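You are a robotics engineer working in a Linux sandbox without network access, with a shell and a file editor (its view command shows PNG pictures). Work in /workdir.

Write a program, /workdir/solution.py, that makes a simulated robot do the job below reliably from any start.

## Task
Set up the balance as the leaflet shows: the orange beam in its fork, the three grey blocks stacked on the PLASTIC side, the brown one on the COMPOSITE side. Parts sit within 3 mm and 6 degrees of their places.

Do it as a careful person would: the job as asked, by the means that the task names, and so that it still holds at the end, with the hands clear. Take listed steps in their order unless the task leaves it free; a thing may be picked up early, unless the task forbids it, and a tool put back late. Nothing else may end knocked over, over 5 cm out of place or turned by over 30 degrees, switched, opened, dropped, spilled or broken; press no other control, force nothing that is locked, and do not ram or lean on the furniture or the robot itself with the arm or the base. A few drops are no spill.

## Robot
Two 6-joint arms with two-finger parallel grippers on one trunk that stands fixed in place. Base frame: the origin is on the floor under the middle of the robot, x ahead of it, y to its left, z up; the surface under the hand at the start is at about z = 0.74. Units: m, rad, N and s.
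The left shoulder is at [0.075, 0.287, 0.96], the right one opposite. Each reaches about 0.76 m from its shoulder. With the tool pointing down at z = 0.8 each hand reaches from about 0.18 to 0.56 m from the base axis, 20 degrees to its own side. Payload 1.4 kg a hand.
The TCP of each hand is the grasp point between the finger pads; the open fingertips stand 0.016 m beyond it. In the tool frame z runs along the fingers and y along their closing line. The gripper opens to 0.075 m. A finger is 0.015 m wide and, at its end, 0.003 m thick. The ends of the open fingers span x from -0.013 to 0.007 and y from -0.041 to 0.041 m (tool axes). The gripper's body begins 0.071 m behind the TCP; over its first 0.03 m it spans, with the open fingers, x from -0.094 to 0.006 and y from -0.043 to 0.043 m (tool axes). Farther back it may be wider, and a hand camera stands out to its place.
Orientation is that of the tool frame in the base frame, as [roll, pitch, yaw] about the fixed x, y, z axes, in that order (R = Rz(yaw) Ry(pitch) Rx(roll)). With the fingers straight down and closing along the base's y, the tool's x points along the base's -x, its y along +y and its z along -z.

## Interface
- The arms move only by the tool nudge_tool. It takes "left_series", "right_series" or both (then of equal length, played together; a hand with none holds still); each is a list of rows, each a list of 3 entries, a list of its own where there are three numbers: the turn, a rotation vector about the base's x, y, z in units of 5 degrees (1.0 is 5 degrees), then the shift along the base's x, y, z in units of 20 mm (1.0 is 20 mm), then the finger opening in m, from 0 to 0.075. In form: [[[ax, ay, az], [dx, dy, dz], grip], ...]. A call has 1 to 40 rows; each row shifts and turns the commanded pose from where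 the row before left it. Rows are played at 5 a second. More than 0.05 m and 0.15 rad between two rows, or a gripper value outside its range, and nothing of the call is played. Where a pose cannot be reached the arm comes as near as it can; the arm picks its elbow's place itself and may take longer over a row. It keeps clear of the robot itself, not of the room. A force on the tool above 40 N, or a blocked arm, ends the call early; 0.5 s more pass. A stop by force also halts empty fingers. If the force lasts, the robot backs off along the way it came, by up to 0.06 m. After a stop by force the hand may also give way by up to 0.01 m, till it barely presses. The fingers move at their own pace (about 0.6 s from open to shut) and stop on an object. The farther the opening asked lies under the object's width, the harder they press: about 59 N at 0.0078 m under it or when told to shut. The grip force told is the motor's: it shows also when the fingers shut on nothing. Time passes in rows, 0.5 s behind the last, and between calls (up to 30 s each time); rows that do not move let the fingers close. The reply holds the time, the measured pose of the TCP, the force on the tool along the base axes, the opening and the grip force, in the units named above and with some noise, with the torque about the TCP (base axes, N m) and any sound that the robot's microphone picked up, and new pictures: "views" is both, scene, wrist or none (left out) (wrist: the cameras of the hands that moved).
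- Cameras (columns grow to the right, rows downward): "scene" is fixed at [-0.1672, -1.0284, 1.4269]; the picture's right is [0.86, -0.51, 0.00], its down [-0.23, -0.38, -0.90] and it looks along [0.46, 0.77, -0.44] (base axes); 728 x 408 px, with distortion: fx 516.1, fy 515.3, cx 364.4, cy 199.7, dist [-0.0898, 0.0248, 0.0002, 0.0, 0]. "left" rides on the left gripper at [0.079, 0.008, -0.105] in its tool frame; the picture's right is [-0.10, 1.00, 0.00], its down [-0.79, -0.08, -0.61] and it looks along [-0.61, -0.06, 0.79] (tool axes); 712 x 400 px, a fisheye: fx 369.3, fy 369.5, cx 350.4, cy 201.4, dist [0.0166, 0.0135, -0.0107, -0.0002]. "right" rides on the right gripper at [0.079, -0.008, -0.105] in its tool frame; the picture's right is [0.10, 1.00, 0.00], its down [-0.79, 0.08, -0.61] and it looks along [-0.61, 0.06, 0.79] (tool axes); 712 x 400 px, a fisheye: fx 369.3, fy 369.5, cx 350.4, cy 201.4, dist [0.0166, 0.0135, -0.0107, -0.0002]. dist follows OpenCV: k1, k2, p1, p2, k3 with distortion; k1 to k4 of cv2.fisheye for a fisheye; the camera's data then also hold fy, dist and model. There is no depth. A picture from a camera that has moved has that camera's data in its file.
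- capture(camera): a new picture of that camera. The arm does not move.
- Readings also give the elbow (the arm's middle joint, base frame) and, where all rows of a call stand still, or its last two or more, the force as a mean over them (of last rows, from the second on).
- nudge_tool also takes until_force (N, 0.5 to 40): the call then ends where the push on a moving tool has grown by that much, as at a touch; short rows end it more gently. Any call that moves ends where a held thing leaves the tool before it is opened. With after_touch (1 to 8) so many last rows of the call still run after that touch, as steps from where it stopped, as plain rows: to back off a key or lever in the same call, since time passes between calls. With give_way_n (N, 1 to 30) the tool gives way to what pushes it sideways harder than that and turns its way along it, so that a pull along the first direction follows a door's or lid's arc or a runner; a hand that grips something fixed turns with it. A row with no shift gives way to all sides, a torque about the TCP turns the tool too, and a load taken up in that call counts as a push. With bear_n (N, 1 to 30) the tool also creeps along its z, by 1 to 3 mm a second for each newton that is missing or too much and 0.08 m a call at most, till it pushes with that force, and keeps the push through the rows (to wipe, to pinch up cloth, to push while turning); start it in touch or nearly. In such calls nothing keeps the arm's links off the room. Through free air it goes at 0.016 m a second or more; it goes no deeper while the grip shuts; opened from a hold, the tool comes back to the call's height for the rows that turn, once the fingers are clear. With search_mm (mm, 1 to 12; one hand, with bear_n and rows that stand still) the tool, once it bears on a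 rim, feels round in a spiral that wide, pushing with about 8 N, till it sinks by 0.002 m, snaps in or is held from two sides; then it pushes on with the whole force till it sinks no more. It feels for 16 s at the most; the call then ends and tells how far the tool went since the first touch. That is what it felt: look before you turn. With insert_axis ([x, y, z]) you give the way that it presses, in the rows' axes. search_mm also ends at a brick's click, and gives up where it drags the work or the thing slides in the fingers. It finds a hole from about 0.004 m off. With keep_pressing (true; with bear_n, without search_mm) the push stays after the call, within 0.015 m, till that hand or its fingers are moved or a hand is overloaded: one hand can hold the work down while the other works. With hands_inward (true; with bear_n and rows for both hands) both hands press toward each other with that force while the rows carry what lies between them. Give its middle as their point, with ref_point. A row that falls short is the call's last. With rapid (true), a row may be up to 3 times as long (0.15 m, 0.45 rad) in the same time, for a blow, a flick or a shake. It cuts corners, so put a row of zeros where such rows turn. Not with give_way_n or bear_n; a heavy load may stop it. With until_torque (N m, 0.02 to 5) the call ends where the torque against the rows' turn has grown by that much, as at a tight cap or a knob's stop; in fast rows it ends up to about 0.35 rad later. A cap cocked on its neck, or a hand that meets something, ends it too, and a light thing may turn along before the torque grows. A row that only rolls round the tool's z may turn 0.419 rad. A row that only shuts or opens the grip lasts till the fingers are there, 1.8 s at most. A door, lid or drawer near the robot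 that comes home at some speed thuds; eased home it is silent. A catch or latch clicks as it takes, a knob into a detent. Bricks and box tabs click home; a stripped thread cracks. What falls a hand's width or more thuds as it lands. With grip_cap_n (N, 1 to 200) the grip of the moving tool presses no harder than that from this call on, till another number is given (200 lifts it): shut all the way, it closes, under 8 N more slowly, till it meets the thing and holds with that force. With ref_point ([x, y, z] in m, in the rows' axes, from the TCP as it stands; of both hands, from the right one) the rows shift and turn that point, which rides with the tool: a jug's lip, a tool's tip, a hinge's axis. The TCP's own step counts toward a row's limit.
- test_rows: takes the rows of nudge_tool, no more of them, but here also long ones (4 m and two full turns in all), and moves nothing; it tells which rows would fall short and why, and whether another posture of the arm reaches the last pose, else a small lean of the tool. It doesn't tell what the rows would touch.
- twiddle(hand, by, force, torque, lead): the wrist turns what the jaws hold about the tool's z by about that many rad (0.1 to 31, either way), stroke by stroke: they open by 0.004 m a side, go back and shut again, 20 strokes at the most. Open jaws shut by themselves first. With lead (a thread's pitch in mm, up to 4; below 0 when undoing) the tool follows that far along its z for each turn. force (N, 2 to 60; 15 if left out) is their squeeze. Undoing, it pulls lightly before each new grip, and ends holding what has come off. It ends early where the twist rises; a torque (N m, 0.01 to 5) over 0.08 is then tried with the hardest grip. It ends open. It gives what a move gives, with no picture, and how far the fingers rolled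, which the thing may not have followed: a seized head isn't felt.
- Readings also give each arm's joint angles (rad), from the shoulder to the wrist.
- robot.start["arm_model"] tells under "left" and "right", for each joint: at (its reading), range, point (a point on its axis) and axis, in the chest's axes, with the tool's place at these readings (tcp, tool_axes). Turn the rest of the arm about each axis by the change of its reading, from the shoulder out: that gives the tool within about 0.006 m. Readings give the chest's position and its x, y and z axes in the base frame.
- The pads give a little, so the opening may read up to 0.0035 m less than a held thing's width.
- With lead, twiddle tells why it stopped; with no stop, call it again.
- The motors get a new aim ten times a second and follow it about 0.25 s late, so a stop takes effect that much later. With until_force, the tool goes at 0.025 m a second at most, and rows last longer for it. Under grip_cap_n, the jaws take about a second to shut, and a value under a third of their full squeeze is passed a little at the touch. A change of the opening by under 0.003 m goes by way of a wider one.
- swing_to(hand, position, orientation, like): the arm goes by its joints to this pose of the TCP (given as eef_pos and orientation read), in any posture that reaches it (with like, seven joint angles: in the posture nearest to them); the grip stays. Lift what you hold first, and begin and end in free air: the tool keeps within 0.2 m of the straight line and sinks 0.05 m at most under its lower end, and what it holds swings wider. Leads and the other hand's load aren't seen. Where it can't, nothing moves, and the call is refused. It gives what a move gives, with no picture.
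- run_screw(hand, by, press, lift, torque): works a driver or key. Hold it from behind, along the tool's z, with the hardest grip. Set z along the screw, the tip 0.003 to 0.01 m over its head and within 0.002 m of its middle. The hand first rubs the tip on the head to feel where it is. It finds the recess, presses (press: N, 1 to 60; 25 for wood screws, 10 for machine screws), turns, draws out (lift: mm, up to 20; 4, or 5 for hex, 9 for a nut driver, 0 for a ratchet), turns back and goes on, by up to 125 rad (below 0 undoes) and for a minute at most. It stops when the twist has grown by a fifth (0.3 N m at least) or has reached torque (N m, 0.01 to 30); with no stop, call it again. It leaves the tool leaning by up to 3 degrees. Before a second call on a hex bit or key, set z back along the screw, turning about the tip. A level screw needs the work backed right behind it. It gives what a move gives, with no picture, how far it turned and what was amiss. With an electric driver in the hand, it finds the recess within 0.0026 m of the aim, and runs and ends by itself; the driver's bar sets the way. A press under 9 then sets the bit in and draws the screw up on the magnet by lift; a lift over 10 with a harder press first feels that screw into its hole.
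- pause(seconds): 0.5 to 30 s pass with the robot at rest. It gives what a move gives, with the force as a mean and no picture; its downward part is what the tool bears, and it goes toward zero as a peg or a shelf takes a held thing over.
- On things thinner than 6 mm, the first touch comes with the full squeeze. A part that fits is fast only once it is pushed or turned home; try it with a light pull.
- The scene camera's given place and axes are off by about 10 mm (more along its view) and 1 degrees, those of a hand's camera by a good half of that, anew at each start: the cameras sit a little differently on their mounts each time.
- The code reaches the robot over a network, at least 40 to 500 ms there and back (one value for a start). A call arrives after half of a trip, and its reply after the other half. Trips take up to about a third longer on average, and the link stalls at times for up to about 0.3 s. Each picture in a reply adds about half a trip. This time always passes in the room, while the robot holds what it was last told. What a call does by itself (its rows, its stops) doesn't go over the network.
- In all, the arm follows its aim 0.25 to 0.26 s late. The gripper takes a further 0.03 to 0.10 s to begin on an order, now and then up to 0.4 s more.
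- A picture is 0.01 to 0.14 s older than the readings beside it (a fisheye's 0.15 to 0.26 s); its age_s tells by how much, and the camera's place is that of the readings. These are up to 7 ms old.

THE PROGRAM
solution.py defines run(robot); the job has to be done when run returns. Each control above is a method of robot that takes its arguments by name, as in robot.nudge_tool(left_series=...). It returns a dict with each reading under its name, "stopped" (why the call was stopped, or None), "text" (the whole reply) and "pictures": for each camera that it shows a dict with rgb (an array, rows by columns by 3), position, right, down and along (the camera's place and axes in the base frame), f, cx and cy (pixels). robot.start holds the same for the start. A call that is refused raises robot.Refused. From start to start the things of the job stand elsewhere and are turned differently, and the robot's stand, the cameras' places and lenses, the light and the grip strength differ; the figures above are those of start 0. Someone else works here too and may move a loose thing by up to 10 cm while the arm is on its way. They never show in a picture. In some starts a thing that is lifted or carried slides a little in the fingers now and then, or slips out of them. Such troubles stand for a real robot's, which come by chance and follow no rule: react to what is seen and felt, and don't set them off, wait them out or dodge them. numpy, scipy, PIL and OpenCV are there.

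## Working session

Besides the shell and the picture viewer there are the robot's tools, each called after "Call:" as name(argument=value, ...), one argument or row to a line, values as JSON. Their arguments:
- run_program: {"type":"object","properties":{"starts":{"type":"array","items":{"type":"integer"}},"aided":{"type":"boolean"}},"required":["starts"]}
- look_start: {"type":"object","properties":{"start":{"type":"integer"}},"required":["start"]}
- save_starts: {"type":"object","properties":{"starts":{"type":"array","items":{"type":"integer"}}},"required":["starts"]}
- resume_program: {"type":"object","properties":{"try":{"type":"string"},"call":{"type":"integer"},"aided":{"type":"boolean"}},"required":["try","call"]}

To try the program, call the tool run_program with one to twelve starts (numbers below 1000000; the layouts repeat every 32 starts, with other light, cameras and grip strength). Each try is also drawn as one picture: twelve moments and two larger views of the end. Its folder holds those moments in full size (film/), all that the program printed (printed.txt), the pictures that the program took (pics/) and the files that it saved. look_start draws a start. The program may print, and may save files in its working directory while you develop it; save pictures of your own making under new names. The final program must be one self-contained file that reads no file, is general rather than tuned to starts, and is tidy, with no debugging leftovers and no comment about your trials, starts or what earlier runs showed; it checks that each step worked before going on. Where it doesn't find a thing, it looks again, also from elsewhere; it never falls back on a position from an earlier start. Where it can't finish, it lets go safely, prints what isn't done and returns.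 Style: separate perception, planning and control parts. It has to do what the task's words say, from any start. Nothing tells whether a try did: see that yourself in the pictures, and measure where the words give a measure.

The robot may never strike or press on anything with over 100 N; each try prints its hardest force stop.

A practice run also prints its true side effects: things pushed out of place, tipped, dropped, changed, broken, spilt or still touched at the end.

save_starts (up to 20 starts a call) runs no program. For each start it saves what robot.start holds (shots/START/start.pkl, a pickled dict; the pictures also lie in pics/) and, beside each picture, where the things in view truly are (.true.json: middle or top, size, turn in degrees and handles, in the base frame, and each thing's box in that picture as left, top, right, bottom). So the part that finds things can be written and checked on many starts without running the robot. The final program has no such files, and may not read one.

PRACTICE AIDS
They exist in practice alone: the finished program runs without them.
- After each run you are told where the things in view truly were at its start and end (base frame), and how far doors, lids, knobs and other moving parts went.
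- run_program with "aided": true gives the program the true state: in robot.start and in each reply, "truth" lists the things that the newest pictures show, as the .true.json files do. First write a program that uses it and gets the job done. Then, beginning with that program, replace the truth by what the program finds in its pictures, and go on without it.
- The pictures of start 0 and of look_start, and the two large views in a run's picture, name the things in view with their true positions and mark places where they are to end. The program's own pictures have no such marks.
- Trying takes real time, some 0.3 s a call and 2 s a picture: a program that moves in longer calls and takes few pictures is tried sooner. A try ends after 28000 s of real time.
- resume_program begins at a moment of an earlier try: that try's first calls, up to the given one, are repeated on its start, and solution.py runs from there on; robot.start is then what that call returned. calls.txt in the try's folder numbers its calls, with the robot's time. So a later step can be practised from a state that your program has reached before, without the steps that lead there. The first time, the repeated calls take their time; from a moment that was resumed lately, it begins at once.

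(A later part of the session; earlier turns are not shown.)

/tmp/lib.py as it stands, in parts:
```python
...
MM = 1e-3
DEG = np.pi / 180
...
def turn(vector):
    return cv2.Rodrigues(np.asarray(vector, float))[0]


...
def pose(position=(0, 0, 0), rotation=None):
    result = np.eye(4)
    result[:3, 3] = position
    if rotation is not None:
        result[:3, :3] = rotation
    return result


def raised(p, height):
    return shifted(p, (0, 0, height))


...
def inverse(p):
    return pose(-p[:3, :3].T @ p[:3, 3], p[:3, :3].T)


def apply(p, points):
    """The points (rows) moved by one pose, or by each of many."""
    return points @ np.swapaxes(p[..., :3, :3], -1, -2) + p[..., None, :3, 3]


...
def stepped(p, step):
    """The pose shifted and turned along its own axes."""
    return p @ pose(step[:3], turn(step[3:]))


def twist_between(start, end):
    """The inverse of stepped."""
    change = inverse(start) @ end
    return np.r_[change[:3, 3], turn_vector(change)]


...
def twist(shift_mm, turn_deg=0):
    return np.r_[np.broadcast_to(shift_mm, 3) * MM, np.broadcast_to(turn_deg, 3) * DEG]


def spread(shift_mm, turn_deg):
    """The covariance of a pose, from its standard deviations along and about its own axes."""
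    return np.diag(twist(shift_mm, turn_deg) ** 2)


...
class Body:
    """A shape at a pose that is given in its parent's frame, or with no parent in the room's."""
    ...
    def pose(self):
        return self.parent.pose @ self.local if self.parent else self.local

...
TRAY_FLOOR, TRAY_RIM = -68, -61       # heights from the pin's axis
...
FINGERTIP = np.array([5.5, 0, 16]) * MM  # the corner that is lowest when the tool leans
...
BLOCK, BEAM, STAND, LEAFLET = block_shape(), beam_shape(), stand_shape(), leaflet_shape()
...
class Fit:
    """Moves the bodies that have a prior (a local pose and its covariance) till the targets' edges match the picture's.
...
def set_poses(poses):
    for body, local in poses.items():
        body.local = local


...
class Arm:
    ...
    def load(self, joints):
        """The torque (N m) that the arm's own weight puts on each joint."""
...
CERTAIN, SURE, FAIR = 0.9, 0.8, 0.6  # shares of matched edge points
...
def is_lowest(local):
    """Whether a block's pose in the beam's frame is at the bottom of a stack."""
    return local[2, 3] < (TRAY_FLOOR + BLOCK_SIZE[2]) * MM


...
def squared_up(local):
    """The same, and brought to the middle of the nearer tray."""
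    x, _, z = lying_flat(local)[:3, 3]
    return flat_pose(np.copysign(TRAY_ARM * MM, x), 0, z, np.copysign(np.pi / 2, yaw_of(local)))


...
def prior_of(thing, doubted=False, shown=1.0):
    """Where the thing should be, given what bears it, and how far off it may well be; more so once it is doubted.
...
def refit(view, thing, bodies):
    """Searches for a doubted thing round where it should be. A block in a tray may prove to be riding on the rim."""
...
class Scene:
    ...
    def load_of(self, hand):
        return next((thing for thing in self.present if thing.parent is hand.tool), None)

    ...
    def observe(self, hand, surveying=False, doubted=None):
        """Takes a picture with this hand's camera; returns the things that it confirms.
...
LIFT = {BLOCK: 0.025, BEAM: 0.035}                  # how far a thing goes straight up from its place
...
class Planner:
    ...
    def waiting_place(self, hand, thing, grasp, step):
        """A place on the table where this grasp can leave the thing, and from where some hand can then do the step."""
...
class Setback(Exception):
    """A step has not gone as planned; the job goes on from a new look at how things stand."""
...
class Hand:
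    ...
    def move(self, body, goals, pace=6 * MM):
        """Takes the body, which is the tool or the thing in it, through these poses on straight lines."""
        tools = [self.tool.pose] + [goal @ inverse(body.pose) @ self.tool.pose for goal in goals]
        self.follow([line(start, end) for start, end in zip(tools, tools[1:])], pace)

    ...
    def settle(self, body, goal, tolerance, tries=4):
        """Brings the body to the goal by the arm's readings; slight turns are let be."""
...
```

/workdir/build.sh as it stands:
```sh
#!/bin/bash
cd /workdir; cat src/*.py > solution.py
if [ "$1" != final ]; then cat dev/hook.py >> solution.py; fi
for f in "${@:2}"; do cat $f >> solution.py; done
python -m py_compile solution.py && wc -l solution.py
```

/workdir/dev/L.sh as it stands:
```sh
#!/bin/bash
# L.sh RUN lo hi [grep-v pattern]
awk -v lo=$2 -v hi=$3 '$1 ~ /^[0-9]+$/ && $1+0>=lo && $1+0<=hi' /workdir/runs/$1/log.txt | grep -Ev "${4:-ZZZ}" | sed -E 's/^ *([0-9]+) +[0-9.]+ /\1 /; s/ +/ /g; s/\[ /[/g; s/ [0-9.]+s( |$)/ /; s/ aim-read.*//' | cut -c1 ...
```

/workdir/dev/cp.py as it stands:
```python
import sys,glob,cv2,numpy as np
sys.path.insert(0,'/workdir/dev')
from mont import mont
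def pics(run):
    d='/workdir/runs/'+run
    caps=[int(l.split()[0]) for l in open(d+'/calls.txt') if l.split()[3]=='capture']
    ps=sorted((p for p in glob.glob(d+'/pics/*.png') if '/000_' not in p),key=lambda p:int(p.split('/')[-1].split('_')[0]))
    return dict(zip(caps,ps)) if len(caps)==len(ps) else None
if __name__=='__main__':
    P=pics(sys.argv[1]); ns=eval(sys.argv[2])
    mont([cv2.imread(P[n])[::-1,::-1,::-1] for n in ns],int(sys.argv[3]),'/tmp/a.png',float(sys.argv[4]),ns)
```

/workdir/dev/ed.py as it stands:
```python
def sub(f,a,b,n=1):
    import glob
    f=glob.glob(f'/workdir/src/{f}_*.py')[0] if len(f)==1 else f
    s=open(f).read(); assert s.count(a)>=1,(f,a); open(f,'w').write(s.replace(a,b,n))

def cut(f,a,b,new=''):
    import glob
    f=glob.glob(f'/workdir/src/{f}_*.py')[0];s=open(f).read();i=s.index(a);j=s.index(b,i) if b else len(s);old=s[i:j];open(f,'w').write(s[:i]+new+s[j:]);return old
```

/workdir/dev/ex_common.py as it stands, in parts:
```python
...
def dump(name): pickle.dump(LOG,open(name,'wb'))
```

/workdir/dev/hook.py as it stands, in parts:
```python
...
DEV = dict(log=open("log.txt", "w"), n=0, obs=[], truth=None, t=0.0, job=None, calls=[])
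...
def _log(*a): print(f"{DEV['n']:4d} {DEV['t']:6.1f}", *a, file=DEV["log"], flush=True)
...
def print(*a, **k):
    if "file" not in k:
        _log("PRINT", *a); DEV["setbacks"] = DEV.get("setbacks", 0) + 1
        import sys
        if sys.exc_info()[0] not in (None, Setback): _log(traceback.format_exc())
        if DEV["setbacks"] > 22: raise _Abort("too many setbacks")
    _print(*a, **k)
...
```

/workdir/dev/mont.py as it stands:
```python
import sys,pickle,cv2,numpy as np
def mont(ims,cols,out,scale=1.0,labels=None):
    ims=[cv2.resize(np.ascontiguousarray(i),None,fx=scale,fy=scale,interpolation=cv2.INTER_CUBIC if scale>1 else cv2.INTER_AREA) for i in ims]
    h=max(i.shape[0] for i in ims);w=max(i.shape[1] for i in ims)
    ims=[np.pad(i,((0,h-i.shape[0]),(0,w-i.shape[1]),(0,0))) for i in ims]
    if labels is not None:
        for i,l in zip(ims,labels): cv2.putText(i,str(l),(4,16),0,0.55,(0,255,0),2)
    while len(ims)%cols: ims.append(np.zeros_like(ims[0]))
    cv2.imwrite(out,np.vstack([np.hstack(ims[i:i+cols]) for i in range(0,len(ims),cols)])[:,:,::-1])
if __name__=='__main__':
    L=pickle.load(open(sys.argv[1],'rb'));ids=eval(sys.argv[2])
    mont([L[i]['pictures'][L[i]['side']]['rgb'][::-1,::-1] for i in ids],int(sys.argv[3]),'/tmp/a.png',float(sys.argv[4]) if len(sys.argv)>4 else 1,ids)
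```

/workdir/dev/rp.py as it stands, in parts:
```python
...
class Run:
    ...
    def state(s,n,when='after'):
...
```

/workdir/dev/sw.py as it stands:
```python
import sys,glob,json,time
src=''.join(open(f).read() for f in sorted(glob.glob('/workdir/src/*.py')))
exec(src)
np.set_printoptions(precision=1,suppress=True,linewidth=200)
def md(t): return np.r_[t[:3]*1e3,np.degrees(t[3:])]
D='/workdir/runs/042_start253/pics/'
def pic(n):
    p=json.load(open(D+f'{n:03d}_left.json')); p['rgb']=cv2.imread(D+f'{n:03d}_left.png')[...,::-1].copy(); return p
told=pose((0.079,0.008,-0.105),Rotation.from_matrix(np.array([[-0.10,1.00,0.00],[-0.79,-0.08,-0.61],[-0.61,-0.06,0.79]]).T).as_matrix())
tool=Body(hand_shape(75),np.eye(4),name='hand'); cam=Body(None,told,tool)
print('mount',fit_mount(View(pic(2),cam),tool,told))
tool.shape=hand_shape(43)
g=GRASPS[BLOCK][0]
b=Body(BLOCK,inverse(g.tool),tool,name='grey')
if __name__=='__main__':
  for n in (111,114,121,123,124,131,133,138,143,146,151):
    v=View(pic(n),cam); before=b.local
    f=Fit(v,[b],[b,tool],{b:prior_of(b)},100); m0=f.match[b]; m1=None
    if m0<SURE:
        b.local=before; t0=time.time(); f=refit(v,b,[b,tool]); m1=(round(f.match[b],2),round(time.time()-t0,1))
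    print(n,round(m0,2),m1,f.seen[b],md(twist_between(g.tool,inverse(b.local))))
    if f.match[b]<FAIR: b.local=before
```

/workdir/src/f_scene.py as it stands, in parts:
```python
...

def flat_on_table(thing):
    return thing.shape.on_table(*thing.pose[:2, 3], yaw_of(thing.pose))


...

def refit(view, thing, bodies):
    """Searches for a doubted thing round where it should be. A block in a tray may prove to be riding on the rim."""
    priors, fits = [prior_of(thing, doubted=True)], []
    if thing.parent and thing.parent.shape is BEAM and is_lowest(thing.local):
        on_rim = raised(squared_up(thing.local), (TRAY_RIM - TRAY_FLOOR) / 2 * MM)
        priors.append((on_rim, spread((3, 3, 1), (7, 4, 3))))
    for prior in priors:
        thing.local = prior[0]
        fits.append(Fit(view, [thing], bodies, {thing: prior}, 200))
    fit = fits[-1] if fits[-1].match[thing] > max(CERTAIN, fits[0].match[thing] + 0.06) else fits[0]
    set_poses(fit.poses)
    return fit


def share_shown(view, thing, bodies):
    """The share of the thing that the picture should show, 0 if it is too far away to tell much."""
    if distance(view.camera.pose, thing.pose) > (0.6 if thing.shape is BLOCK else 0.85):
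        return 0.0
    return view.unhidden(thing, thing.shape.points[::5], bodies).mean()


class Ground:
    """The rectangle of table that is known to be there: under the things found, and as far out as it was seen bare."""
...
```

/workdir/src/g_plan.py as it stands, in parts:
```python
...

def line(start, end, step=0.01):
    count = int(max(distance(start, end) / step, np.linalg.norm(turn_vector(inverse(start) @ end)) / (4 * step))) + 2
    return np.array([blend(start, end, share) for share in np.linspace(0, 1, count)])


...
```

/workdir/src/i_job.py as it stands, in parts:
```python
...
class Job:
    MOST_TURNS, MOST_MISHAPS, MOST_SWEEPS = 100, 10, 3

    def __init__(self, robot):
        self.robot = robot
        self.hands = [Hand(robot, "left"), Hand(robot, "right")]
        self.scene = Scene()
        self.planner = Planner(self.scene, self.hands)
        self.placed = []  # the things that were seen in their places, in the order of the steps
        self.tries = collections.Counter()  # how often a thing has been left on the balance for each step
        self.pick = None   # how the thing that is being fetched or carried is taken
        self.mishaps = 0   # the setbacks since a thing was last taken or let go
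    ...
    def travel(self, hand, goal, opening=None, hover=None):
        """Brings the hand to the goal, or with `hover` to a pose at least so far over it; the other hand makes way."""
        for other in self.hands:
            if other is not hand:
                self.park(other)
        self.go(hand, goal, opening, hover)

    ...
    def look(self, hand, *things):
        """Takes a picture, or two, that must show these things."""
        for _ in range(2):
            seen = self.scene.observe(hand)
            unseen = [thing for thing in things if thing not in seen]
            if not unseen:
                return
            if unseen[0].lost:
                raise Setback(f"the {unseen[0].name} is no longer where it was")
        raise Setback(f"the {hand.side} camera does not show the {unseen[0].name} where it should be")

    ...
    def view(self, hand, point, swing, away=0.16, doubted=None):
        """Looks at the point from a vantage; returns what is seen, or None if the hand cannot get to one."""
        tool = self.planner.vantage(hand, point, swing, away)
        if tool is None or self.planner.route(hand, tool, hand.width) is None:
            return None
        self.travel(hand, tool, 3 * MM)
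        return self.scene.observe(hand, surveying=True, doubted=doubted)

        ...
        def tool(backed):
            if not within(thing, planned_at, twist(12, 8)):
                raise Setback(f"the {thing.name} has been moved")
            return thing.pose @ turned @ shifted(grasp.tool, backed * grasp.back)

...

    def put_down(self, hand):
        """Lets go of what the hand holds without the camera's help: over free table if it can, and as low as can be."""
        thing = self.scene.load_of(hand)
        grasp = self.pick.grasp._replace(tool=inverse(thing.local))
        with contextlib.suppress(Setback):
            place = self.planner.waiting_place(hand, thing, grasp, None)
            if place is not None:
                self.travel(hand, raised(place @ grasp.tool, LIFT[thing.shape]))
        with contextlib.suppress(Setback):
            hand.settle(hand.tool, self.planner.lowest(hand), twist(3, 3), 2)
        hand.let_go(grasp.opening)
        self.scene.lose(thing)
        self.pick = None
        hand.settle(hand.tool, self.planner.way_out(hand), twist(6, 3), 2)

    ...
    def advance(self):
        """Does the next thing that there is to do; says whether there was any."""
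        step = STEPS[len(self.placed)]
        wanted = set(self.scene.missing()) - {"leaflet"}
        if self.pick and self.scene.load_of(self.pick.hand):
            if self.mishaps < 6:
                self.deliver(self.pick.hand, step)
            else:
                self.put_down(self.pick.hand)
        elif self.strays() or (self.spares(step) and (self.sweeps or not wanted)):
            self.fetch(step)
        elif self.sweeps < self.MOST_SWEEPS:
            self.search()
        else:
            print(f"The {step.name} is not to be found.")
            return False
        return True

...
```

View /tmp/a.png

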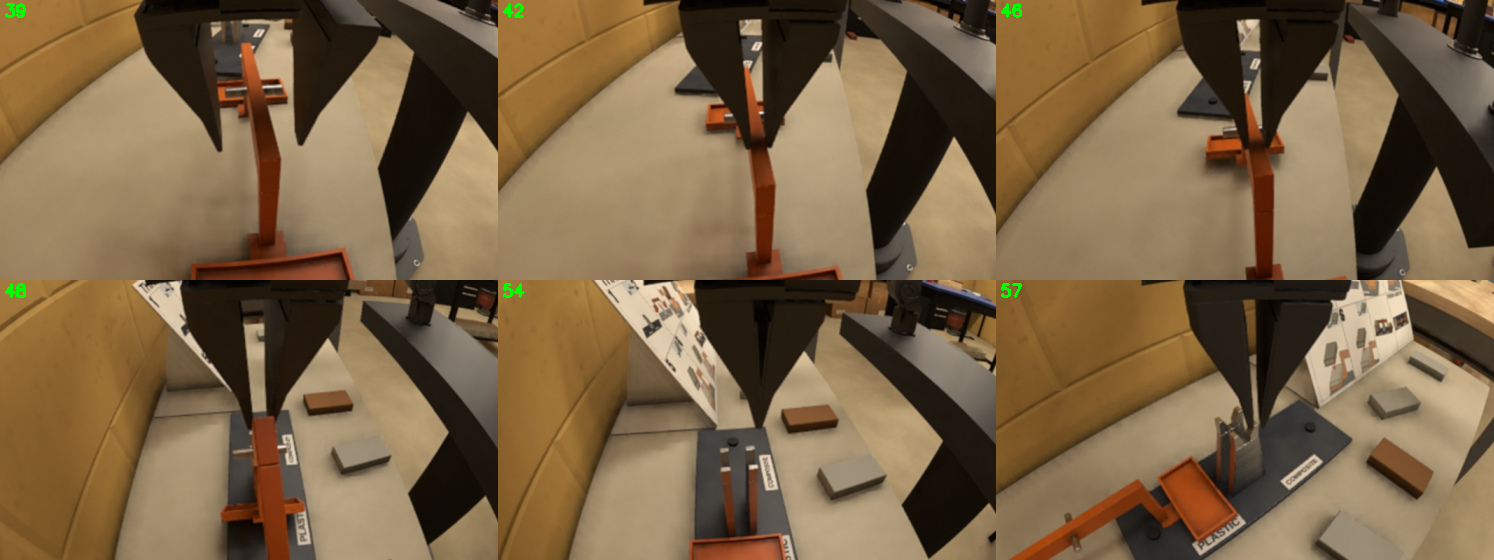

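```bash
cd /workdir && cat dev/rp.py; echo ------; cat dev/reinsp.py; echo -----; cat dev/drop.py
```

```text
"""replay helpers: R=Run('012_start2'); sc,hand,H=R.state(n,'after')"""
from dbg import *
globals().update(load())
from PIL import Image
class FakeRobot:
    Refused=ValueError
    def __init__(s,st): s.start=st
    def capture(s,camera): return dict(pictures={camera:s.pic})
class Run:
    def __init__(s,name):
        s.dir=sorted(glob.glob(f'/workdir/runs/{name}'))[-1];d=pickle.load(open(s.dir+'/dev.pkl','rb'));s.__dict__.update(d);s.by={o['n']:o for o in s.obs}
        ns=[int(l.split()[0]) for l in open(s.dir+'/calls.txt') if 'capture' in l];fs=sorted((f for f in glob.glob(s.dir+'/pics/*.png') if '/000_' not in f),key=lambda f:int(f.split('/')[-1].split('_')[0]));s.files=dict(zip(ns,fs))
    def state(s,n,when='after'):
        o=s.by[n];S=o[when];rb=FakeRobot(s.start);job=Job(rb);H=job.hands;sc=job.scene
        rb.pic=dict(o['pic'],rgb=np.array(Image.open(s.files[n]).convert('RGB')))
        for h,d in zip(H,S['hands']):
            h.tool.local=d['tool'];h.width=d['width'];h.tool.shape=hand_shape(round(d['width']*1e3));h.camera.local=d['cam'];h.reading=d['reading'];h.aim=d['aim'];h.grip=d['grip']
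            c=h.calibration;c.errors,c.covariance,c.remainder,c.begun=d['cal'][:4]
        sc.things=[Body(SHAPES[nm],loc,name=nm) for nm,loc,_,_ in S['things']];al=[h.tool for h in H]+sc.things
        for t,(_,_,p,lost) in zip(sc.things,S['things']): t.parent=None if p is None else al[p];t.lost=lost
        if S['ground']: sc.ground=Ground(S['ground'][0]);sc.ground.box=S['ground'][1].copy()
        h=H[o['side']=='right'];s.job=job;s.view=View(rb.pic,h.camera);return sc,h
    def show(s,n,when='after',z=1.5,redo=False,plain=False,gamma=0.7):
        sc,h=s.state(n,'before' if redo else when)
        if redo: sc.observe(h)
        im=np.ascontiguousarray(overlay(s.view,[] if plain else sc.present+[h.tool],z,gamma=gamma));cv2.putText(im,str(n),(5,20),0,0.7,(255,255,0),2);return im
def sheet(ims,cols=2,out='/tmp/a.png'):
    ims=ims+[ims[0]*0]*(-len(ims)%cols);cv2.imwrite(out,np.vstack([np.hstack(ims[i:i+cols]) for i in range(0,len(ims),cols)])[...,::-1])
if __name__=='__main__':
    R=Run(sys.argv[1]);o=sys.argv[3] if len(sys.argv)>3 else ''
    ns=eval(sys.argv[2]);sheet([R.show(n,'before' if 'b' in o else 'after',z=2.5 if len(ns)==1 else 1.3 if len(ns)<7 else 0.9,redo='r' in o,plain='p' in o) for n in ns],1 if len(ns)==1 else 2 if len(ns)<7 else 3)
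------
from rel import inbeam,poses
from rp import *
for r in sorted(glob.glob('/workdir/runs/'+sys.argv[1])):
    R=Run(r.split('/')[-1]);insp=None;out=[]
    for l in open(r+'/log.txt'):
        w=l.split()
        if len(w)<3: continue
        if w[2]=='inspect': insp=w[3]
        elif w[2]=='look' and insp:
            n=int(w[0]);res=[]
            if insp!='beam':
              for when in ('after','before'):
                sc,h=R.state(n,when);B=sc.one('beam');ts=[t for t in sc.named(insp) if t.parent is B]
                if not ts: break
                t=max(ts,key=lambda t:t.pose[2,3])
                if when=='before': sc.observe(h,doubted=t)
                res.append(inbeam(B.pose,t.pose)[1][[0,1,5]])
            if len(res)==2:
                m=Fit(R.view,[t],sc.present+[h.tool],{t:(t.local,spread(.01,.01))}).match[t]
                out.append((np.abs(res[0]-res[1])[:2].max(),f"{n} {insp} {np.round(res[0],1)}->{np.round(res[1],1)} m{m:.2f} sh{share_shown(R.view,t,sc.present+[h.tool]):.2f}"))
            insp=None
    print(r.split('/')[-1],len(out),'median change %.2f'%np.median([o[0] for o in out]),*[o[1] for o in out if o[0]>0.6],sep=' | ')
-----

# fault injection: opens the fingers during a carry
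_rng = None
_deliver = Job.deliver
def _deliver_dropping(s, hand, step):
    global _rng
    _rng = _rng or np.random.default_rng(int(abs(s.robot.start["left_eef_pos"][0]) * 1e6) + DROP_SEED)
    DEV["armed"] = DEV.get("drops", 0) < 4 and _rng.random() < 0.65 and s.mishaps == 0
    return _deliver(s, hand, step)
Job.deliver = _deliver_dropping
def _nudge(robot, **k):
    key = next(x for x in k if x.endswith("_series")); rows = k[key]; hand = DEV["job"].hands[key[0] == "r"]
    if not (DEV.get("armed") and DEV["job"].scene.load_of(hand) and len(rows) > 8): return robot.nudge_tool(**k)
    DEV["armed"] = False; DEV["drops"] = DEV.get("drops", 0) + 1
    n = int(_rng.integers(min(7, len(rows) - 2), len(rows) - 1)); w = hand.width + 0.0045
    rows = rows[:n] + [[r[0], r[1], w] for r in rows[n:n + 3]] + [[[0, 0, 0], [0, 0, 0], min(0.075, w + 0.012)]] * 3
    r = robot.nudge_tool(**{key: rows}, views="none"); DEV["n"] += 1
    aim = hand.aim
    for row in k[key][n + 3:][::-1]: aim = pose(aim[:3, 3] - np.array(row[1]) * 0.02, turn(-np.array(row[0]) * 5 * DEG) @ aim[:3, :3])
    at = hand._pose_in(r)
    robot.nudge_tool(**{key: [[(turn_vector(at @ inverse(aim)) / (5 * DEG)).tolist(), ((at - aim)[:3, 3] / 0.02).tolist(), 0.0], [[0, 0, 0], [0, 0, 0], 0.0]]}, views="none")
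    _log("INJECTED at row", n, "of", len(k[key]))
    return {**r, "stopped": "injected: the held thing left the tool"}
DEV["nudge_tool"] = _nudge
DROP_SEED = 0
```

```bash
cd /workdir && export OMP_NUM_THREADS=1 && python - <<'E'
import sys
sys.path.insert(0,'/workdir/dev')
from ed import *
cut('f','def refit(view','def share_shown','''def refit(view, thing, bodies):
    """Searches for a doubted thing round where it should be.

    A held thing may prove to have swung down between the fingertips, and a block in a tray to be riding on the rim.
    """
    priors, fits = [prior_of(thing, doubted=True)], []
    if thing.parent is view.camera.parent:
        swings = [pose(FINGERTIP, turn((0, angle * DEG, 0))) @ pose(-FINGERTIP) for angle in range(8, 100, 8)]
        priors += [prior_of(Body(thing.shape, swing @ thing.local, thing.parent), doubted=True) for swing in swings]
    elif thing.parent and thing.parent.shape is BEAM and is_lowest(thing.local):
        on_rim = raised(squared_up(thing.local), (TRAY_RIM - TRAY_FLOOR) / 2 * MM)
        priors.append((on_rim, spread((3, 3, 1), (7, 4, 3))))
    for prior in priors:
        thing.local = prior[0]
        fits.append(Fit(view, [thing], bodies, {thing: prior}, 200))
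    rivals = [fit for fit in fits if fit.match[thing] > max(CERTAIN, fits[0].match[thing] + 0.06)]
    fit = max(fits[:1] + rivals, key=lambda fit: fit.merit)
    set_poses(fit.poses)
    return fit


''')
E
python dev/sw.py
cat > dev/sw3.py <<'E'
from rp import *
import re,multiprocessing as mp
np.set_printoptions(precision=1,suppress=True,linewidth=200)
def one(r):
    out=[]
    try: R=Run(r.split('/')[-1])
    except Exception: return out
    for o in R.obs:
        hi=o['side']=='right'
        if not any(t[2]==hi for t in o['before']['things'] if t[2] is not None): continue
        try: sc,h=R.state(o['n'],'before')
        except Exception: continue
        t=sc.load_of(h)
        if t is None: continue
        bodies=sc.present+[h.tool]; l0=t.local
        f=Fit(R.view,[t],bodies,{t:prior_of(t)},100); m0=f.match[t]
        if m0>=0.86: out.append(None); continue
        res=[]
        for a in range(0,100,8):
            t.local=pose(FINGERTIP,turn((0,a*DEG,0)))@pose(-FINGERTIP)@l0
            f=Fit(R.view,[t],bodies,{t:prior_of(t,True)},200); res.append((f.merit,f.match[t],f.seen[t],twist_between(l0,t.local)[4]/DEG))
        out.append((r.split('/')[-1],o['n'],t.name,m0,res))
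    return out
if __name__=='__main__':
    rs=sorted(glob.glob('/workdir/runs/'+sys.argv[1]))
    A=sum(mp.Pool(int(sys.argv[2])).map(one,rs,1),[])
    B=[a for a in A if a]; print(len(A),len(B)); pickle.dump(B,open('/tmp/sw3.pkl','wb'))
E
nproc; cd dev; time python sw3.py '0[34]*' $(nproc)
```

```text
mount 0.9661016949152542
111 0.92 None 112 [ 0.3 -0.   0.4 -0.4 -0.1  0. ]
114 0.43 (np.float64(0.95), 0.5) 138 [ 11.3  -0.3  -7.2  -1.8 -51.5   0.8]
121 0.99 None 138 [ 11.2  -0.3  -7.1  -2.  -52.8   0.9]
123 0.99 None 138 [ 11.4  -0.3  -7.1  -2.  -52.8   1. ]
124 0.98 None 138 [ 11.5  -0.3  -7.1  -2.1 -52.9   1.1]
131 0.52 (np.float64(0.99), 0.4) 138 [ 13.   -0.6  -6.4  -3.8 -64.2   2.7]
133 0.99 None 138 [ 12.8  -0.6  -6.4  -3.6 -64.3   2.9]
138 0.16 (np.float64(1.0), 0.4) 73 [  18.1   -0.2   -3.5   -2.8 -115.5    4.8]
143 1.0 None 74 [  18.3   -0.2   -3.1   -3.3 -115.     5.1]
146 0.99 None 74 [  18.3   -0.2   -2.7   -3.3 -114.8    5.2]
151 0.11 (np.float64(0.97), 0.4) 79 [  19.4    0.3    1.7   -1.1 -158.9    5.4]
1
1639 53
real	2m11.832s
user	2m9.493s
sys	0m0.979s
```

```bash
cd /workdir/dev && python - <<'E'
import pickle
B=pickle.load(open('/tmp/sw3.pkl','rb'))
for r,n,name,m0,res in B:
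    riv=[x for x in res if x[1]>max(0.8,res[0][1]+0.06)]
    best=max(res[:1]+riv)
    if m0<0.8 or abs(best[3])>5: print(r,n,name,'%.2f'%m0,'first %.0f %.2f/%d %.0f'%res[0],'best %.0f %.2f/%d %.0f'%best)
E
```

```text
034_start231 154 grey 0.66 first 55 0.99/94 -0 best 55 0.99/94 -0
034_start231 196 grey 0.59 first 49 0.78/130 -5 best 49 0.78/130 -5
034_start231 199 grey 0.60 first 51 0.98/88 6 best 51 0.98/88 6
034_start232 60 brown 0.67 first 48 0.99/82 8 best 48 0.99/82 8
034_start232 62 brown 0.73 first 37 0.86/80 2 best 37 0.86/80 2
034_start232 97 grey 0.43 first 60 0.94/111 -0 best 60 0.94/111 -0
034_start232 157 brown 0.55 first 61 0.92/116 -5 best 61 0.92/116 -5
038_start188 74 brown 0.68 first 39 0.94/72 8 best 39 0.94/72 8
038_start188 87 brown 0.78 first 33 0.86/72 -1 best 33 0.86/72 -1
038_start188 89 brown 0.77 first 35 0.83/81 -0 best 35 0.83/81 -0
038_start232 93 grey 0.50 first 58 0.92/111 -1 best 58 0.92/111 -1
038_start7 146 grey 0.72 first 62 0.97/109 0 best 62 0.97/109 0
038_start8 65 brown 0.62 first 47 0.92/90 4 best 47 0.92/90 4
038_start8 98 grey 0.60 first 57 0.95/103 -0 best 57 0.95/103 -0
039_start1032 99 grey 0.48 first 66 0.97/117 -0 best 66 0.97/117 -0
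039_start1047 89 brown 0.79 first 40 0.96/71 7 best 40 0.96/71 7
039_start1047 187 brown 0.74 first 36 0.90/72 2 best 36 0.90/72 2
039_start1047 195 brown 0.77 first 30 0.96/54 -3 best 30 0.96/54 -3
039_start1047 202 brown 0.78 first 25 0.81/62 1 best 26 0.90/52 22
039_start188 51 beam 0.75 first 98 1.00/163 3 best 98 1.00/163 3
039_start188 267 grey 0.75 first 47 0.96/83 2 best 47 0.96/83 2
039_start204 70 brown 0.73 first 53 1.00/89 4 best 53 1.00/89 4
039_start221 31 beam 0.60 first 79 1.00/132 9 best 79 1.00/132 9
040_start231 42 beam 0.31 first 38 0.59/199 0 best 124 1.00/207 4
040_start231 43 beam 0.31 first 38 0.59/199 0 best 125 1.00/209 4
040_start231 46 beam 0.26 first 18 0.49/207 8 best 18 0.49/207 8
040_start231 48 beam 0.15 first -36 0.22/205 7 best -36 0.22/205 7
040_start231 49 beam 0.13 first -37 0.22/202 9 best -37 0.22/202 9
```

```bash
cd /workdir/dev && export OMP_NUM_THREADS=1 && cat > sw4.py <<'E'
from rp import *
np.set_printoptions(precision=1,suppress=True,linewidth=200)
def md(t): return np.r_[t[:3]*1e3,np.degrees(t[3:])]
R=Run('040_start231'); loc=None
for n in (42,43,46,48,49):
    sc,h=R.state(n,'before'); t=sc.load_of(h)
    if loc is None: l0=t.local
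    else: t.local=loc
    seen=sc.observe(h); loc=t.local
    print(n,t in seen,md(twist_between(l0,loc)),'tips in beam',apply(inverse(loc),FINGERTIP[None])[0]*1e3,apply(inverse(l0),FINGERTIP[None])[0]*1e3)
E
python sw4.py; sed -n 1,40p ../src/b_shapes.py
```

```text
42 True [ -1.9  -0.1 -23.2  -0.2   3.6  -0.1] tips in beam [-55.1   0.1  10. ] [-56.3   0.   -9.9]
43 True [ -1.9  -0.1 -23.3  -0.2   3.6  -0.1] tips in beam [-55.1   0.1  10. ] [-56.3   0.   -9.9]
46 True [ -5.6  -0.  -34.1  -0.1  15.2   0.1] tips in beam [-55.2   0.1  10.2] [-56.3   0.   -9.9]
48 True [-28.6  -1.7 -56.5  -2.6  48.3  -0.8] tips in beam [-53.2  -0.3  10.3] [-56.3   0.   -9.9]
49 True [-28.7  -1.5 -56.4  -2.6  48.3  -0.7] tips in beam [-53.1  -0.4  10.3] [-56.3   0.   -9.9]


# ======================================================================================================================
# The shapes of the parts and of a hand
# ======================================================================================================================

TABLE = 0.74                          # height of the table top
BLOCK_SIZE = np.array([90, 45, 20])
TRAY_ARM = 125                        # from the beam's pin to the middle of a tray
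TRAY_FLOOR, TRAY_RIM = -68, -61       # heights from the pin's axis
TRAY_PLAY = 1.2                       # of a block to either side, between a tray's walls
SEAT_HEIGHT = 98                      # of the seated pin's axis over the table
FULL_TILT = 4                         # degrees, of the beam when a tray rests on its bumper
FULL_OPENING = 75 * MM


def block_shape():
    return Shape([box(*np.outer(BLOCK_SIZE, (-0.5, 0.5)), "plain", 2)])


def beam_shape():
    """x runs along the beam and y along its pin; the origin is the middle of the pin."""
    solids = [box((-86.5, 86.5), (-5, 5), (-11, 11), "orange", 1.2), prism(circle(0, 0, 4), 1, -21, 21)]
    for end in (1, -1):
        solids += [box((end * 74.5, end * 86.5), (-5, 5), (TRAY_FLOOR, -11), "orange", 1.2),
                   box((end * 74.5, end * 98.5), (-12, 12), (-72, TRAY_FLOOR), "orange", 0.7),
                   box((end * 98.5, end * 151.5), (-49, 49), (-72, TRAY_RIM), "orange", 0.8)]
    return Shape(solids)


def stand_shape():
    """x runs from PLASTIC to COMPOSITE and the labels lie at -y; the origin is on the table under the fork."""
    solids = [box((-160, 160), (-55, 55), (3.4, 11), "dark", 2.1), box((-160, 160), (-55, 55), (0, 3.5))]
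    for side in (1, -1):
        solids += [prism([(-26, 11), (26, 11), (14, 94), (-14, 94)], 1, side * 8, side * 16, "plain", 0.45),
                   prism(circle(side * TRAY_ARM, 0, 8.1), 2, 11, 16.3, "dark"),
                   box((side * 33, side * 95), (-51, -35), (11.15, 11.35), "white")]
        solids += [prism([(way * x, z) for x, z in ((4.4, 94), (14, 94), (14, 112), (9.2, 112), (4.4, 101.5))],
                         1, side * 8, side * 16, "plain", 0.45) for way in (1, -1)]
    return Shape(solids)
```

```bash
cd /workdir && export OMP_NUM_THREADS=1 && grep -n "WEIGHTS =" src/* && python - <<'E'
import sys
sys.path.insert(0,'/workdir/dev')
from ed import *
sub('f','def flat_on_table(thing):','''def pivoted(local, angle):
    """A held thing's pose in the tool's frame, turned about the fingertips so that its far end sinks."""
    return pose(FINGERTIP, turn((0, angle, 0))) @ pose(-FINGERTIP) @ local


def flat_on_table(thing):''')
cut('f','        swings = [pose(FINGERTIP','    elif thing.parent and','''        priors += [prior_of(Body(thing.shape, pivoted(thing.local, angle * DEG), thing.parent), doubted=True)
                   for angle in range(8, 100, 8)]
''')
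sub('f','A held thing may prove to have swung down between the fingertips, and','A held thing may prove to droop from the fingertips, and')
cut('f','    rivals = [fit for','    set_poses(fit.poses)\n    return fit\n','''    rivals = [fit for fit in fits
              if fit.match[thing] > max(CERTAIN, fits[0].match[thing] + 0.06) and fit.merit > fits[0].merit + 4]
    fit = max(rivals, key=lambda fit: fit.merit, default=fits[0])
''')
sub('g','def line(start, end, step=0.01):','''def droop(pick):
    """How far the held thing's far end has sunk (rad), by turning between fingertips that close along its y."""
    return max(0.0, twist_between(inverse(pick.grasp.tool), pick.thing.local)[4] * pick.grasp.tool[1, 1])


def laying_down(pick, place):
    """The tool's poses that lay the held thing down at this place, its far end first if that droops."""
    thing, sunk = pick.thing, droop(pick)
    foot = pose((thing.shape.high[0], 0, thing.shape.low[2]))
    return [stepped(place @ foot, (0, 0, 0, 0, tilt, 0)) @ inverse(pivoted(thing.local, tilt - sunk) @ foot)
            for tilt in np.linspace(sunk, 0, int(sunk / (15 * DEG)) + 2)]


def line(start, end, step=0.01):''')
sub('i','''    MOST_TURNS, MOST_MISHAPS, MOST_SWEEPS = 100, 10, 3
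''','''    MOST_TURNS, MOST_MISHAPS, MOST_SWEEPS = 100, 10, 3
    MOST_DROOP = 15 * DEG  # a thing that hangs more steeply in the fingers is laid down and taken anew
''')
sub('i','''            seen = self.scene.observe(hand)
            unseen =''','''            seen = self.scene.observe(hand)
            if self.scene.load_of(hand) and droop(self.pick) > self.MOST_DROOP:
                raise Setback(f"the {self.pick.thing.name} has turned in the fingers")
            unseen =''')
cut('i','    def put_down(self, hand):','        with contextlib.suppress(Setback):\n            hand.settle(hand.tool, self.planner.lowest','''    def put_down(self, hand):
        """Lets go of what the hand holds, whatever the camera shows: on free table if it can, and as low as can be."""
        thing = self.scene.load_of(hand)
        grasp = self.pick.grasp._replace(tool=inverse(pivoted(thing.local, -droop(self.pick))))
        with contextlib.suppress(Setback):
            place = self.planner.waiting_place(hand, thing, grasp, None)
            if place is not None:
                self.travel(hand, raised(laying_down(self.pick, place)[0], LIFT[thing.shape]))
                self.scene.observe(hand)
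                hand.move(hand.tool, laying_down(self.pick, raised(place, 3 * MM)))
''')
sub('i','''            if self.mishaps < 6:
''','''            if self.mishaps < 6 and droop(self.pick) < self.MOST_DROOP:
''')
E
sed -n '/def put_down/,/# The whole/p' src/i_job.py
cat > dev/swing.py <<'E'

# fault injection: slackens the grip for a moment over the place, so that the thing turns in the fingers
_travel = Job.travel
def _travel_slack(s, hand, goal, opening=None, hover=None):
    _travel(s, hand, goal, opening, hover)
    load = s.scene.load_of(hand); done = DEV.setdefault("slack", set())
    key = load and (load.name, len(s.placed))
    if load and hover and key not in done and len(s.placed) in SLACK_STEPS:
        done.add(key); hand.settle(hand.tool, raised(hand.tool.pose, 0.02), twist(5, 3), 1)
        still = {hand.side + "_series": [[[0, 0, 0], [0, 0, 0], 0.0]] * 4}
        for cap in {"grey": (2, 1), "brown": (8, 4, 2), "beam": (8, 4, 2)}[load.name]:
            s.robot.nudge_tool(**still, views="none", grip_cap_n=cap)
            r = s.robot.nudge_tool(**still, views="none", grip_cap_n=200)
            before = load.local; s.scene.observe(hand); d = droop(s.pick); load.local = before
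            _log("INJECTED cap", cap, "width", r[hand.side + "_width"], "droop", d / DEG)
            if d > 15 * DEG: break
Job.travel = _travel_slack
SLACK_STEPS = (0, 1, 2, 4)
E
./build.sh dev dev/swing.py; cat src/*.py | awk 'length>120'
```

```text
src/b_shapes.py:66:WEIGHTS = {"beam": 1.2, "brown": 0.6, "grey": 0.2}  # N
    def put_down(self, hand):
        """Lets go of what the hand holds, whatever the camera shows: on free table if it can, and as low as can be."""
        thing = self.scene.load_of(hand)
        grasp = self.pick.grasp._replace(tool=inverse(pivoted(thing.local, -droop(self.pick))))
        with contextlib.suppress(Setback):
            place = self.planner.waiting_place(hand, thing, grasp, None)
            if place is not None:
                self.travel(hand, raised(laying_down(self.pick, place)[0], LIFT[thing.shape]))
                self.scene.observe(hand)
                hand.move(hand.tool, laying_down(self.pick, raised(place, 3 * MM)))
        with contextlib.suppress(Setback):
            hand.settle(hand.tool, self.planner.lowest(hand), twist(3, 3), 2)
        hand.let_go(grasp.opening)
        self.scene.lose(thing)
        self.pick = None
        hand.settle(hand.tool, self.planner.way_out(hand), twist(6, 3), 2)

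    # The whole
2143 solution.py
```

Call:
run_program(
  starts=[253,236,237],
  aided=true,
)

```text
start 253: the program ran to its end; ended at 574 s after 288 calls; force stops 0; side effects: none; picture: runs/043_start253/film.png
truly, at the start (base frame, m): orange beam middle [0.492, 0.458, 0.781], turned -15.0 degrees; plastic block middle [0.362, 0.005, 0.75], turned 2.0 degrees; plastic block middle [0.382, -0.313, 0.75], turned -125.0 degrees; plastic block middle [0.33, 0.176, 0.75], turned -38.0 degrees; composite block middle [0.41, -0.148, 0.75], turned -96.0 degrees; balance stand middle [0.477, 0.14, 0.796], turned -90.0 degrees; balance leaflet middle [0.596, -0.245, 0.873], turned -90.0 degrees
truly, at the end (base frame, m): orange beam middle [0.477, 0.14, 0.807], turned -90.0 degrees; plastic block middle [0.476, 0.265, 0.799], turned 90.0 degrees; plastic block middle [0.475, 0.266, 0.819], turned -90.0 degrees; plastic block middle [0.476, 0.266, 0.779], turned -90.0 degrees; composite block middle [0.476, 0.015, 0.781], turned -90.0 degrees; vice jaw middle [0.083, -0.63, 0.95], slid to -0.0 (shut 0.0, open 0.08); balance leaflet middle [0.596, -0.245, 0.873], turned -90.0 degrees; vice screw bar middle [0.008, -0.63, 0.926], turned to -0.0 degrees (shut 0.0, open 200.0); balance stand middle [0.477, 0.14, 0.796], turned -90.0 degrees
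truly, parts that move: vice jaw slides from 0 (shut) to 80 (open) mm: -0 at the start, -0 to -0 on the way, -0 at the end; vice screw bar turns from 0 (shut) to 200 (open) degrees: -0 at the start, -0 to -0 on the way, -0 at the end
Setback: the beam is no longer where it was.
Setback: the beam has turned in the fingers.
calls 288 time 574.0 placed 5

start 236: the program ran to its end; ended at 265 s after 102 calls; force stops 0; side effects: none; picture: runs/043_start236/film.png
truly, at the start (base frame, m): orange beam middle [0.587, 0.474, 0.781], turned -124.0 degrees; plastic block middle [0.417, -0.063, 0.75], turned 61.0 degrees; plastic block middle [0.46, -0.289, 0.75], turned -163.0 degrees; plastic block middle [0.476, 0.171, 0.75], turned 10.0 degrees; composite block middle [0.536, -0.144, 0.75], turned 151.0 degrees; balance stand middle [0.577, 0.14, 0.796], turned -90.0 degrees; balance leaflet middle [0.696, -0.245, 0.873], turned -90.0 degrees
truly, at the end (base frame, m): orange beam middle [0.506, 0.159, 0.78], turned -81.0 degrees; plastic block middle [0.417, -0.063, 0.75], turned 61.0 degrees; plastic block middle [0.46, -0.289, 0.75], turned -163.0 degrees; plastic block middle [0.476, 0.171, 0.75], turned 10.0 degrees; composite block middle [0.536, -0.144, 0.75], turned 151.0 degrees; vice jaw middle [0.182, -0.63, 0.95], slid to -0.0 (shut 0.0, open 0.08); vice screw bar middle [0.108, -0.63, 0.926], turned to -0.0 degrees (shut 0.0, open 200.0)
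truly, parts that move: vice jaw slides from 0 (shut) to 80 (open) mm: -0 at the start, -0 to -0 on the way, -0 at the end; vice screw bar turns from 0 (shut) to 200 (open) degrees: -0 at the start, -0 to -0 on the way, -0 at the end
Setback: the left arm was stopped (stopped in row 16 (left hand): the held thing left the tool; the commanded pose is now the measured one).
Setback: the left camera does not show the beam where it should be.
Setback: the left camera does not show the beam where it should be.
Setback: the left camera does not show the beam where it should be.
Setback: the left camera does not show the beam where it should be.
Setback: the left camera does not show the beam where it should be.
Setback: the left camera does not show the beam where it should be.
Setback: the left arm was stopped (stopped in row 8 (left hand): the held thing left the tool; the commanded pose is now the measured one).
Setback: there is no free way for the left hand.
Setback: there is no free way for the left hand.
Setback: there is no free way for the left hand.
Setback: there is no free way for the left hand.
Not done: the beam in its fork.
Not done: the brown block on the COMPOSITE tray.
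Not done: grey block 1 on the PLASTIC tray.
Not done: grey block 2 on the PLASTIC tray.
Not done: grey block 3 on the PLASTIC tray.
calls 102 time 265.3 placed 0

start 237: the program ran to its end; ended at 569 s after 267 calls; force stops 0; side effects: none; picture: runs/043_start237/film.png
truly, at the start (base frame, m): orange beam middle [0.462, 0.349, 0.781], turned 170.0 degrees; plastic block middle [0.34, -0.147, 0.75], turned -142.0 degrees; plastic block middle [0.34, -0.409, 0.75], turned -65.0 degrees; plastic block middle [0.31, 0.151, 0.75], turned -165.0 degrees; composite block middle [0.34, -0.279, 0.75], turned 110.0 degrees; balance stand middle [0.477, 0.04, 0.796], turned -90.0 degrees; balance leaflet middle [0.571, -0.348, 0.873], turned -89.0 degrees
truly, at the end (base frame, m): orange beam middle [0.477, 0.04, 0.807], turned 90.0 degrees; plastic block middle [0.476, 0.165, 0.799], turned -90.0 degrees; plastic block middle [0.476, 0.165, 0.819], turned -90.0 degrees; plastic block middle [0.477, 0.165, 0.779], turned -91.0 degrees; composite block middle [0.476, -0.085, 0.78], turned 89.0 degrees; balance leaflet middle [0.571, -0.348, 0.873], turned -89.0 degrees; vice jaw middle [0.082, -0.73, 0.95], slid to -0.0 (shut 0.0, open 0.08); vice screw bar middle [0.008, -0.73, 0.926], turned to -0.0 degrees (shut 0.0, open 200.0)
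truly, parts that move: vice jaw slides from 0 (shut) to 80 (open) mm: -0 at the start, -0 to -0 on the way, -0 at the end; vice screw bar turns from 0 (shut) to 200 (open) degrees: -0 at the start, -0 to -0 on the way, -0 at the end
Setback: the beam has turned in the fingers.
calls 267 time 568.6 placed 5
```

```bash
cd /workdir && grep -h INJECT runs/043*/log.txt | awk '{printf "%s:%s:%.1f ", $1,$5,$9} END{print ""}'; dev/L.sh 043_start237 27 52 "move|route"; echo; dev/L.sh 043_start236 26 102 "move|route|deliver|recover|align" | cut -c1-170; python dev/cp.py 043_start236 "sorted(n for n in P if 27<n<100)[::2][:16]" 4 0.5
```

```text
49:8:0.0 52:4:0.0 55:2:0.0 34:8:8.4 37:4:10.4 40:2:18.4 95:8:0.0 98:4:0.0 101:2:0.1 138:2:0.2 141:1:0.2 217:2:0.0 220:1:0.0 41:8:2.0 44:4:9.4 47:2:22.8 97:8:0.0 100:4:0.0 103:2:0.0 138:2:0.2 141:1:0.3 226:2:0.0 229:1:0.0 
28 look l [1. 0.1 0.6 0.1 0.1 0. ] st:0.95/537 gr:1.00/87 be:1.00/147 inhand [-0.1 0.1 0. 0.3 0.2 -0.2]
28 deliver left the beam in its fork
34 look l [0.6 3.1 0.8 -0.5 0.7 0.2] st:0.93/352 be:1.00/171 gr:0.99/147 inhand [0.9 0. 0.1 -0.1 -8.4 0.2]
34 INJECTED cap 8 width 0.0094 droop 8.436303596278565
37 look l [-0.1 -0.1 0.4 0.1 -0.1 0. ] st:0.97/359 be:1.00/169 gr:1.00/147 inhand [1.2 0.1 0.2 -0. -10.4 0.2]
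37 INJECTED cap 4 width 0.0097 droop 10.387470698863039
40 look l [0.3 0. -0.4 0.1 0. 0. ] st:0.96/365 be:0.99/162 gr:0.99/133 inhand [2.1 0.1 0.3 -0. -18.4 0.2]
40 INJECTED cap 2 width 0.0096 droop 18.37928328510945
41 look l [-0.2 -0.1 0.4 -0. -0. -0. ] st:0.98/365 be:0.99/162 gr:0.99/132 inhand [2.1 0.1 0.3 -0. -18.4 0.2]
41 PRINT Setback: the beam has turned in the fingers.
41 recover
42 put_down left
42 waiting_place [358.3 160.2 812. ] -100 
44 look l [1.9 -0.2 -0. -0. -0.1 -0. ] st:0.96/569 gr:0.99/119 be:1.00/162 gr:0.91/32 inhand [2.2 0.1 0.2 -0. -18.4 0.2]
46 let_go 43.6 
47 search
50 look l [-2.5 0.9 -0.1 -0.3 -0.1 -0. ] st:0.96/270 gr:0.86/76 gr:1.00/186 br:1.00/160 be:1.00/355 
50 fetch the beam in its fork
50 choose_pick left beam at [358.3 151.1 812.1] grasp 0 turned 180 

26 look l [-0.1 0.6 0. -0.1 0.1 0. ] st:0.88/108 gr:0.85/85 gr:0.96/70 be:0.98/222 
26 take left beam 
27 shut 52.5 
29 look l [1.8 -0.8 1.5 0.2 0. -0.2] st:0.97/194 gr:0.95/127 gr:0.86/136 be:1.00/196 inhand [1.2 0.1 0.7 0.3 0.2 -0.6]
30 REPLY stopped in row 16 (left hand): the held thing left the tool; the commanded pose is now the measured one ['stopped in row 16 (left hand): the held thing left the 
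30 PRINT Setback: the left arm was stopped (stopped in row 16 (left hand): the held thing left the tool; the commanded pose is now the measured one).
33 look l [0.3 -0.2 0.2 0.1 -0.1 0. ] st:0.96/511 gr:0.96/186 gr:0.98/186 be:1.00/234 
33 review 0 placed 
33 fetch the beam in its fork
33 choose_pick left beam at [508.7 531.6 811.7] grasp 4 turned 180 
36 look l [-0.6 0.3 -0.4 -0. -0. 0. ] st:0.93/219 gr:0.99/122 be:1.00/423 
38 look l [-0.8 0.2 0.4 -0. 0.1 0.1] st:0.98/121 gr:0.91/186 gr:1.00/110 be:0.99/315 
41 look l [0.6 -0.6 0.3 -0. 0. -0.1] st:0.96/90 gr:0.89/132 be:0.99/218 
41 take left beam 
42 shut 52.6 
44 look l [0.5 0.5 0.5 0.2 0.1 -0.1] st:0.98/119 gr:0.92/177 gr:0.96/148 be:1.00/199 inhand [0.2 -0. 0.8 -0.1 0.1 -0.2]
49 look l [-0.4 0.9 -2.1 -0.2 0.1 0.2] st:0.97/489 gr:1.00/43 gr:0.99/135 br:1.00/160 be:0.95/183 inhand [0.9 -0.2 0.7 -0.6 -5. 0. ]
49 INJECTED cap 8 width 0.0528 droop 0.0
52 look l [-3.1 0.8 -1.2 -0.4 -0.6 0.2] st:0.82/508 gr:1.00/39 gr:0.90/105 br:1.00/160 be?:0.12/275 
52 INJECTED cap 4 width 0.0531 droop 2.8285065533891565e-18
55 look l [-0.7 0. -0.2 -0.1 -0.1 -0. ] st:0.82/511 gr:1.00/39 gr:0.86/100 br:1.00/160 be?:0.14/259 
55 INJECTED cap 2 width 0.0532 droop 2.8285065533891565e-18
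56 look l [-0.1 -0. -0.1 0. -0. -0. ] st:0.81/512 gr:1.00/38 gr:0.85/100 br:1.00/160 be?:0.13/261 
57 look l [-0. 0. -0.2 0. -0. 0. ] st:0.81/513 gr:1.00/38 gr:0.82/100 br:0.99/160 be?:0.15/262 
57 PRINT Setback: the left camera does not show the beam where it should be.
60 look l [5.1 -1.2 2.8 0.3 1. -0.1] st:0.62/628 br:1.00/160 be?:0.10/259 
62 look l [0.1 -0.6 -0.3 -0. 0.1 0.1] st:0.77/452 br:1.00/144 be?:0.27/193 
63 look l [-0.1 0. 0. 0. -0. 0. ] st:0.78/452 br:1.00/144 be?:0.25/195 
63 PRINT Setback: the left camera does not show the beam where it should be.
67 look l [1.3 -0.1 2.4 0. 0.2 -0. ] st:0.74/407 br:1.00/71 be?:0.19/262 
69 look l [-1.1 0.8 -2.3 -0.1 -0. 0. ] st:0.78/441 br:1.00/105 be?:0.19/176 
70 look l [-0.3 -0.2 0.5 0. -0.2 0. ] st:0.77/436 br:1.00/105 be?:0.27/170 
70 PRINT Setback: the left camera does not show the beam where it should be.
74 look l [1.6 -0.5 1.7 0.1 0.2 -0.1] st:0.73/389 br:1.00/62 be?:0.19/241 
74 waiting_place None 
74 waiting_place None 
76 look l [-1.6 0.2 -1.9 -0.1 -0.2 0.1] st:0.78/435 br:1.00/101 be?:0.19/172 
77 look l [0.1 -0.1 0.1 -0. -0. 0. ] st:0.79/434 br:1.00/103 be?:0.27/171 
77 PRINT Setback: the left camera does not show the beam where it should be.
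80 look l [1.6 -0.7 1.2 0.2 0.3 -0. ] st:0.77/386 br:1.00/63 be?:0.22/288 
80 waiting_place None 
80 waiting_place None 
82 look l [-1.6 0.4 -1.7 -0.3 -0.3 0.2] st:0.77/421 br:1.00/103 be?:0.29/179 
83 look l [0.1 -0.1 0.1 0. -0. 0.1] st:0.78/421 br:1.00/103 be?:0.11/187 
83 PRINT Setback: the left camera does not show the beam where it should be.
87 look l [1.9 -0.7 1.5 0.3 0.5 -0. ] st:0.76/373 br:1.00/61 be?:0.24/283 
87 waiting_place None 
87 waiting_place None 
89 look l [-2.4 1.6 -1.2 -0.2 -0.4 -0.2] st:0.78/433 br:1.00/99 be?:0.14/198 
90 look l [-0.1 0. 0.1 -0. -0. -0. ] st:0.78/433 br:1.00/99 be?:0.14/199 
90 PRINT Setback: the left camera does not show the beam where it should be.
92 REPLY stopped in row 8 (left hand): the held thing left the tool; the commanded pose is now the measured one ['stopped in row 8 (left hand): the held thing left the to
92 PRINT Setback: the left arm was stopped (stopped in row 8 (left hand): the held thing left the tool; the commanded pose is now the measured one).
96 look l [1.2 -0.1 1.4 -0. 0.1 0.1] st:0.98/319 
96 review 0 placed 
96 search
99 look l [-0.5 0.1 -0.1 -0. -0.2 -0.1] st:0.84/501 gr:0.99/153 gr:1.00/17 br:0.96/186 gr:1.00/98 beASKEW:1.00/290 
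99 fetch the beam in its fork
99 waiting_place [650.1 477.5 812. ] -90 
99 choose_pick left beam at [549.3 167.9 772. ] grasp 9 turned 180 
99 PRINT Setback: there is no free way for the left hand.
101 look l [-1.3 0.4 -0.5 0. 0. -0.1] st:0.93/509 gr:1.00/111 br:1.00/186 gr:1.00/131 beASKEW:1.00/267 
101 review 0 placed 
101 fetch the beam in its fork
101 waiting_place [650.1 477.5 812. ] -90 
101 choose_pick left beam at [549.4 167.8 772. ] grasp 9 turned 180 
101 PRINT Setback: there is no free way for the left hand.
101 review 0 placed 
101 fetch the beam in its fork
101 waiting_place [650.1 477.5 812. ] -90 
101 choose_pick left beam at [549.4 167.8 772. ] grasp 9 turned 180 
101 PRINT Setback: there is no free way for the left hand.
101 review 0 placed 
101 fetch the beam in its fork
101 waiting_place [650.1 477.5 812. ] -90 
101 choose_pick left beam at [549.4 167.8 772. ] grasp 9 turned 180 
101 PRINT Setback: there is no free way for the left hand.
101 review 0 placed 
101 wind_up
102 PRINT Not done: the beam in its fork.
102 PRINT Not done: the brown block on the COMPOSITE tray.
102 PRINT Not done: grey block 1 on the PLASTIC tray.
102 PRINT Not done: grey block 2 on the PLASTIC tray.
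102 PRINT Not done: grey block 3 on the PLASTIC tray.
102 END 0 
```

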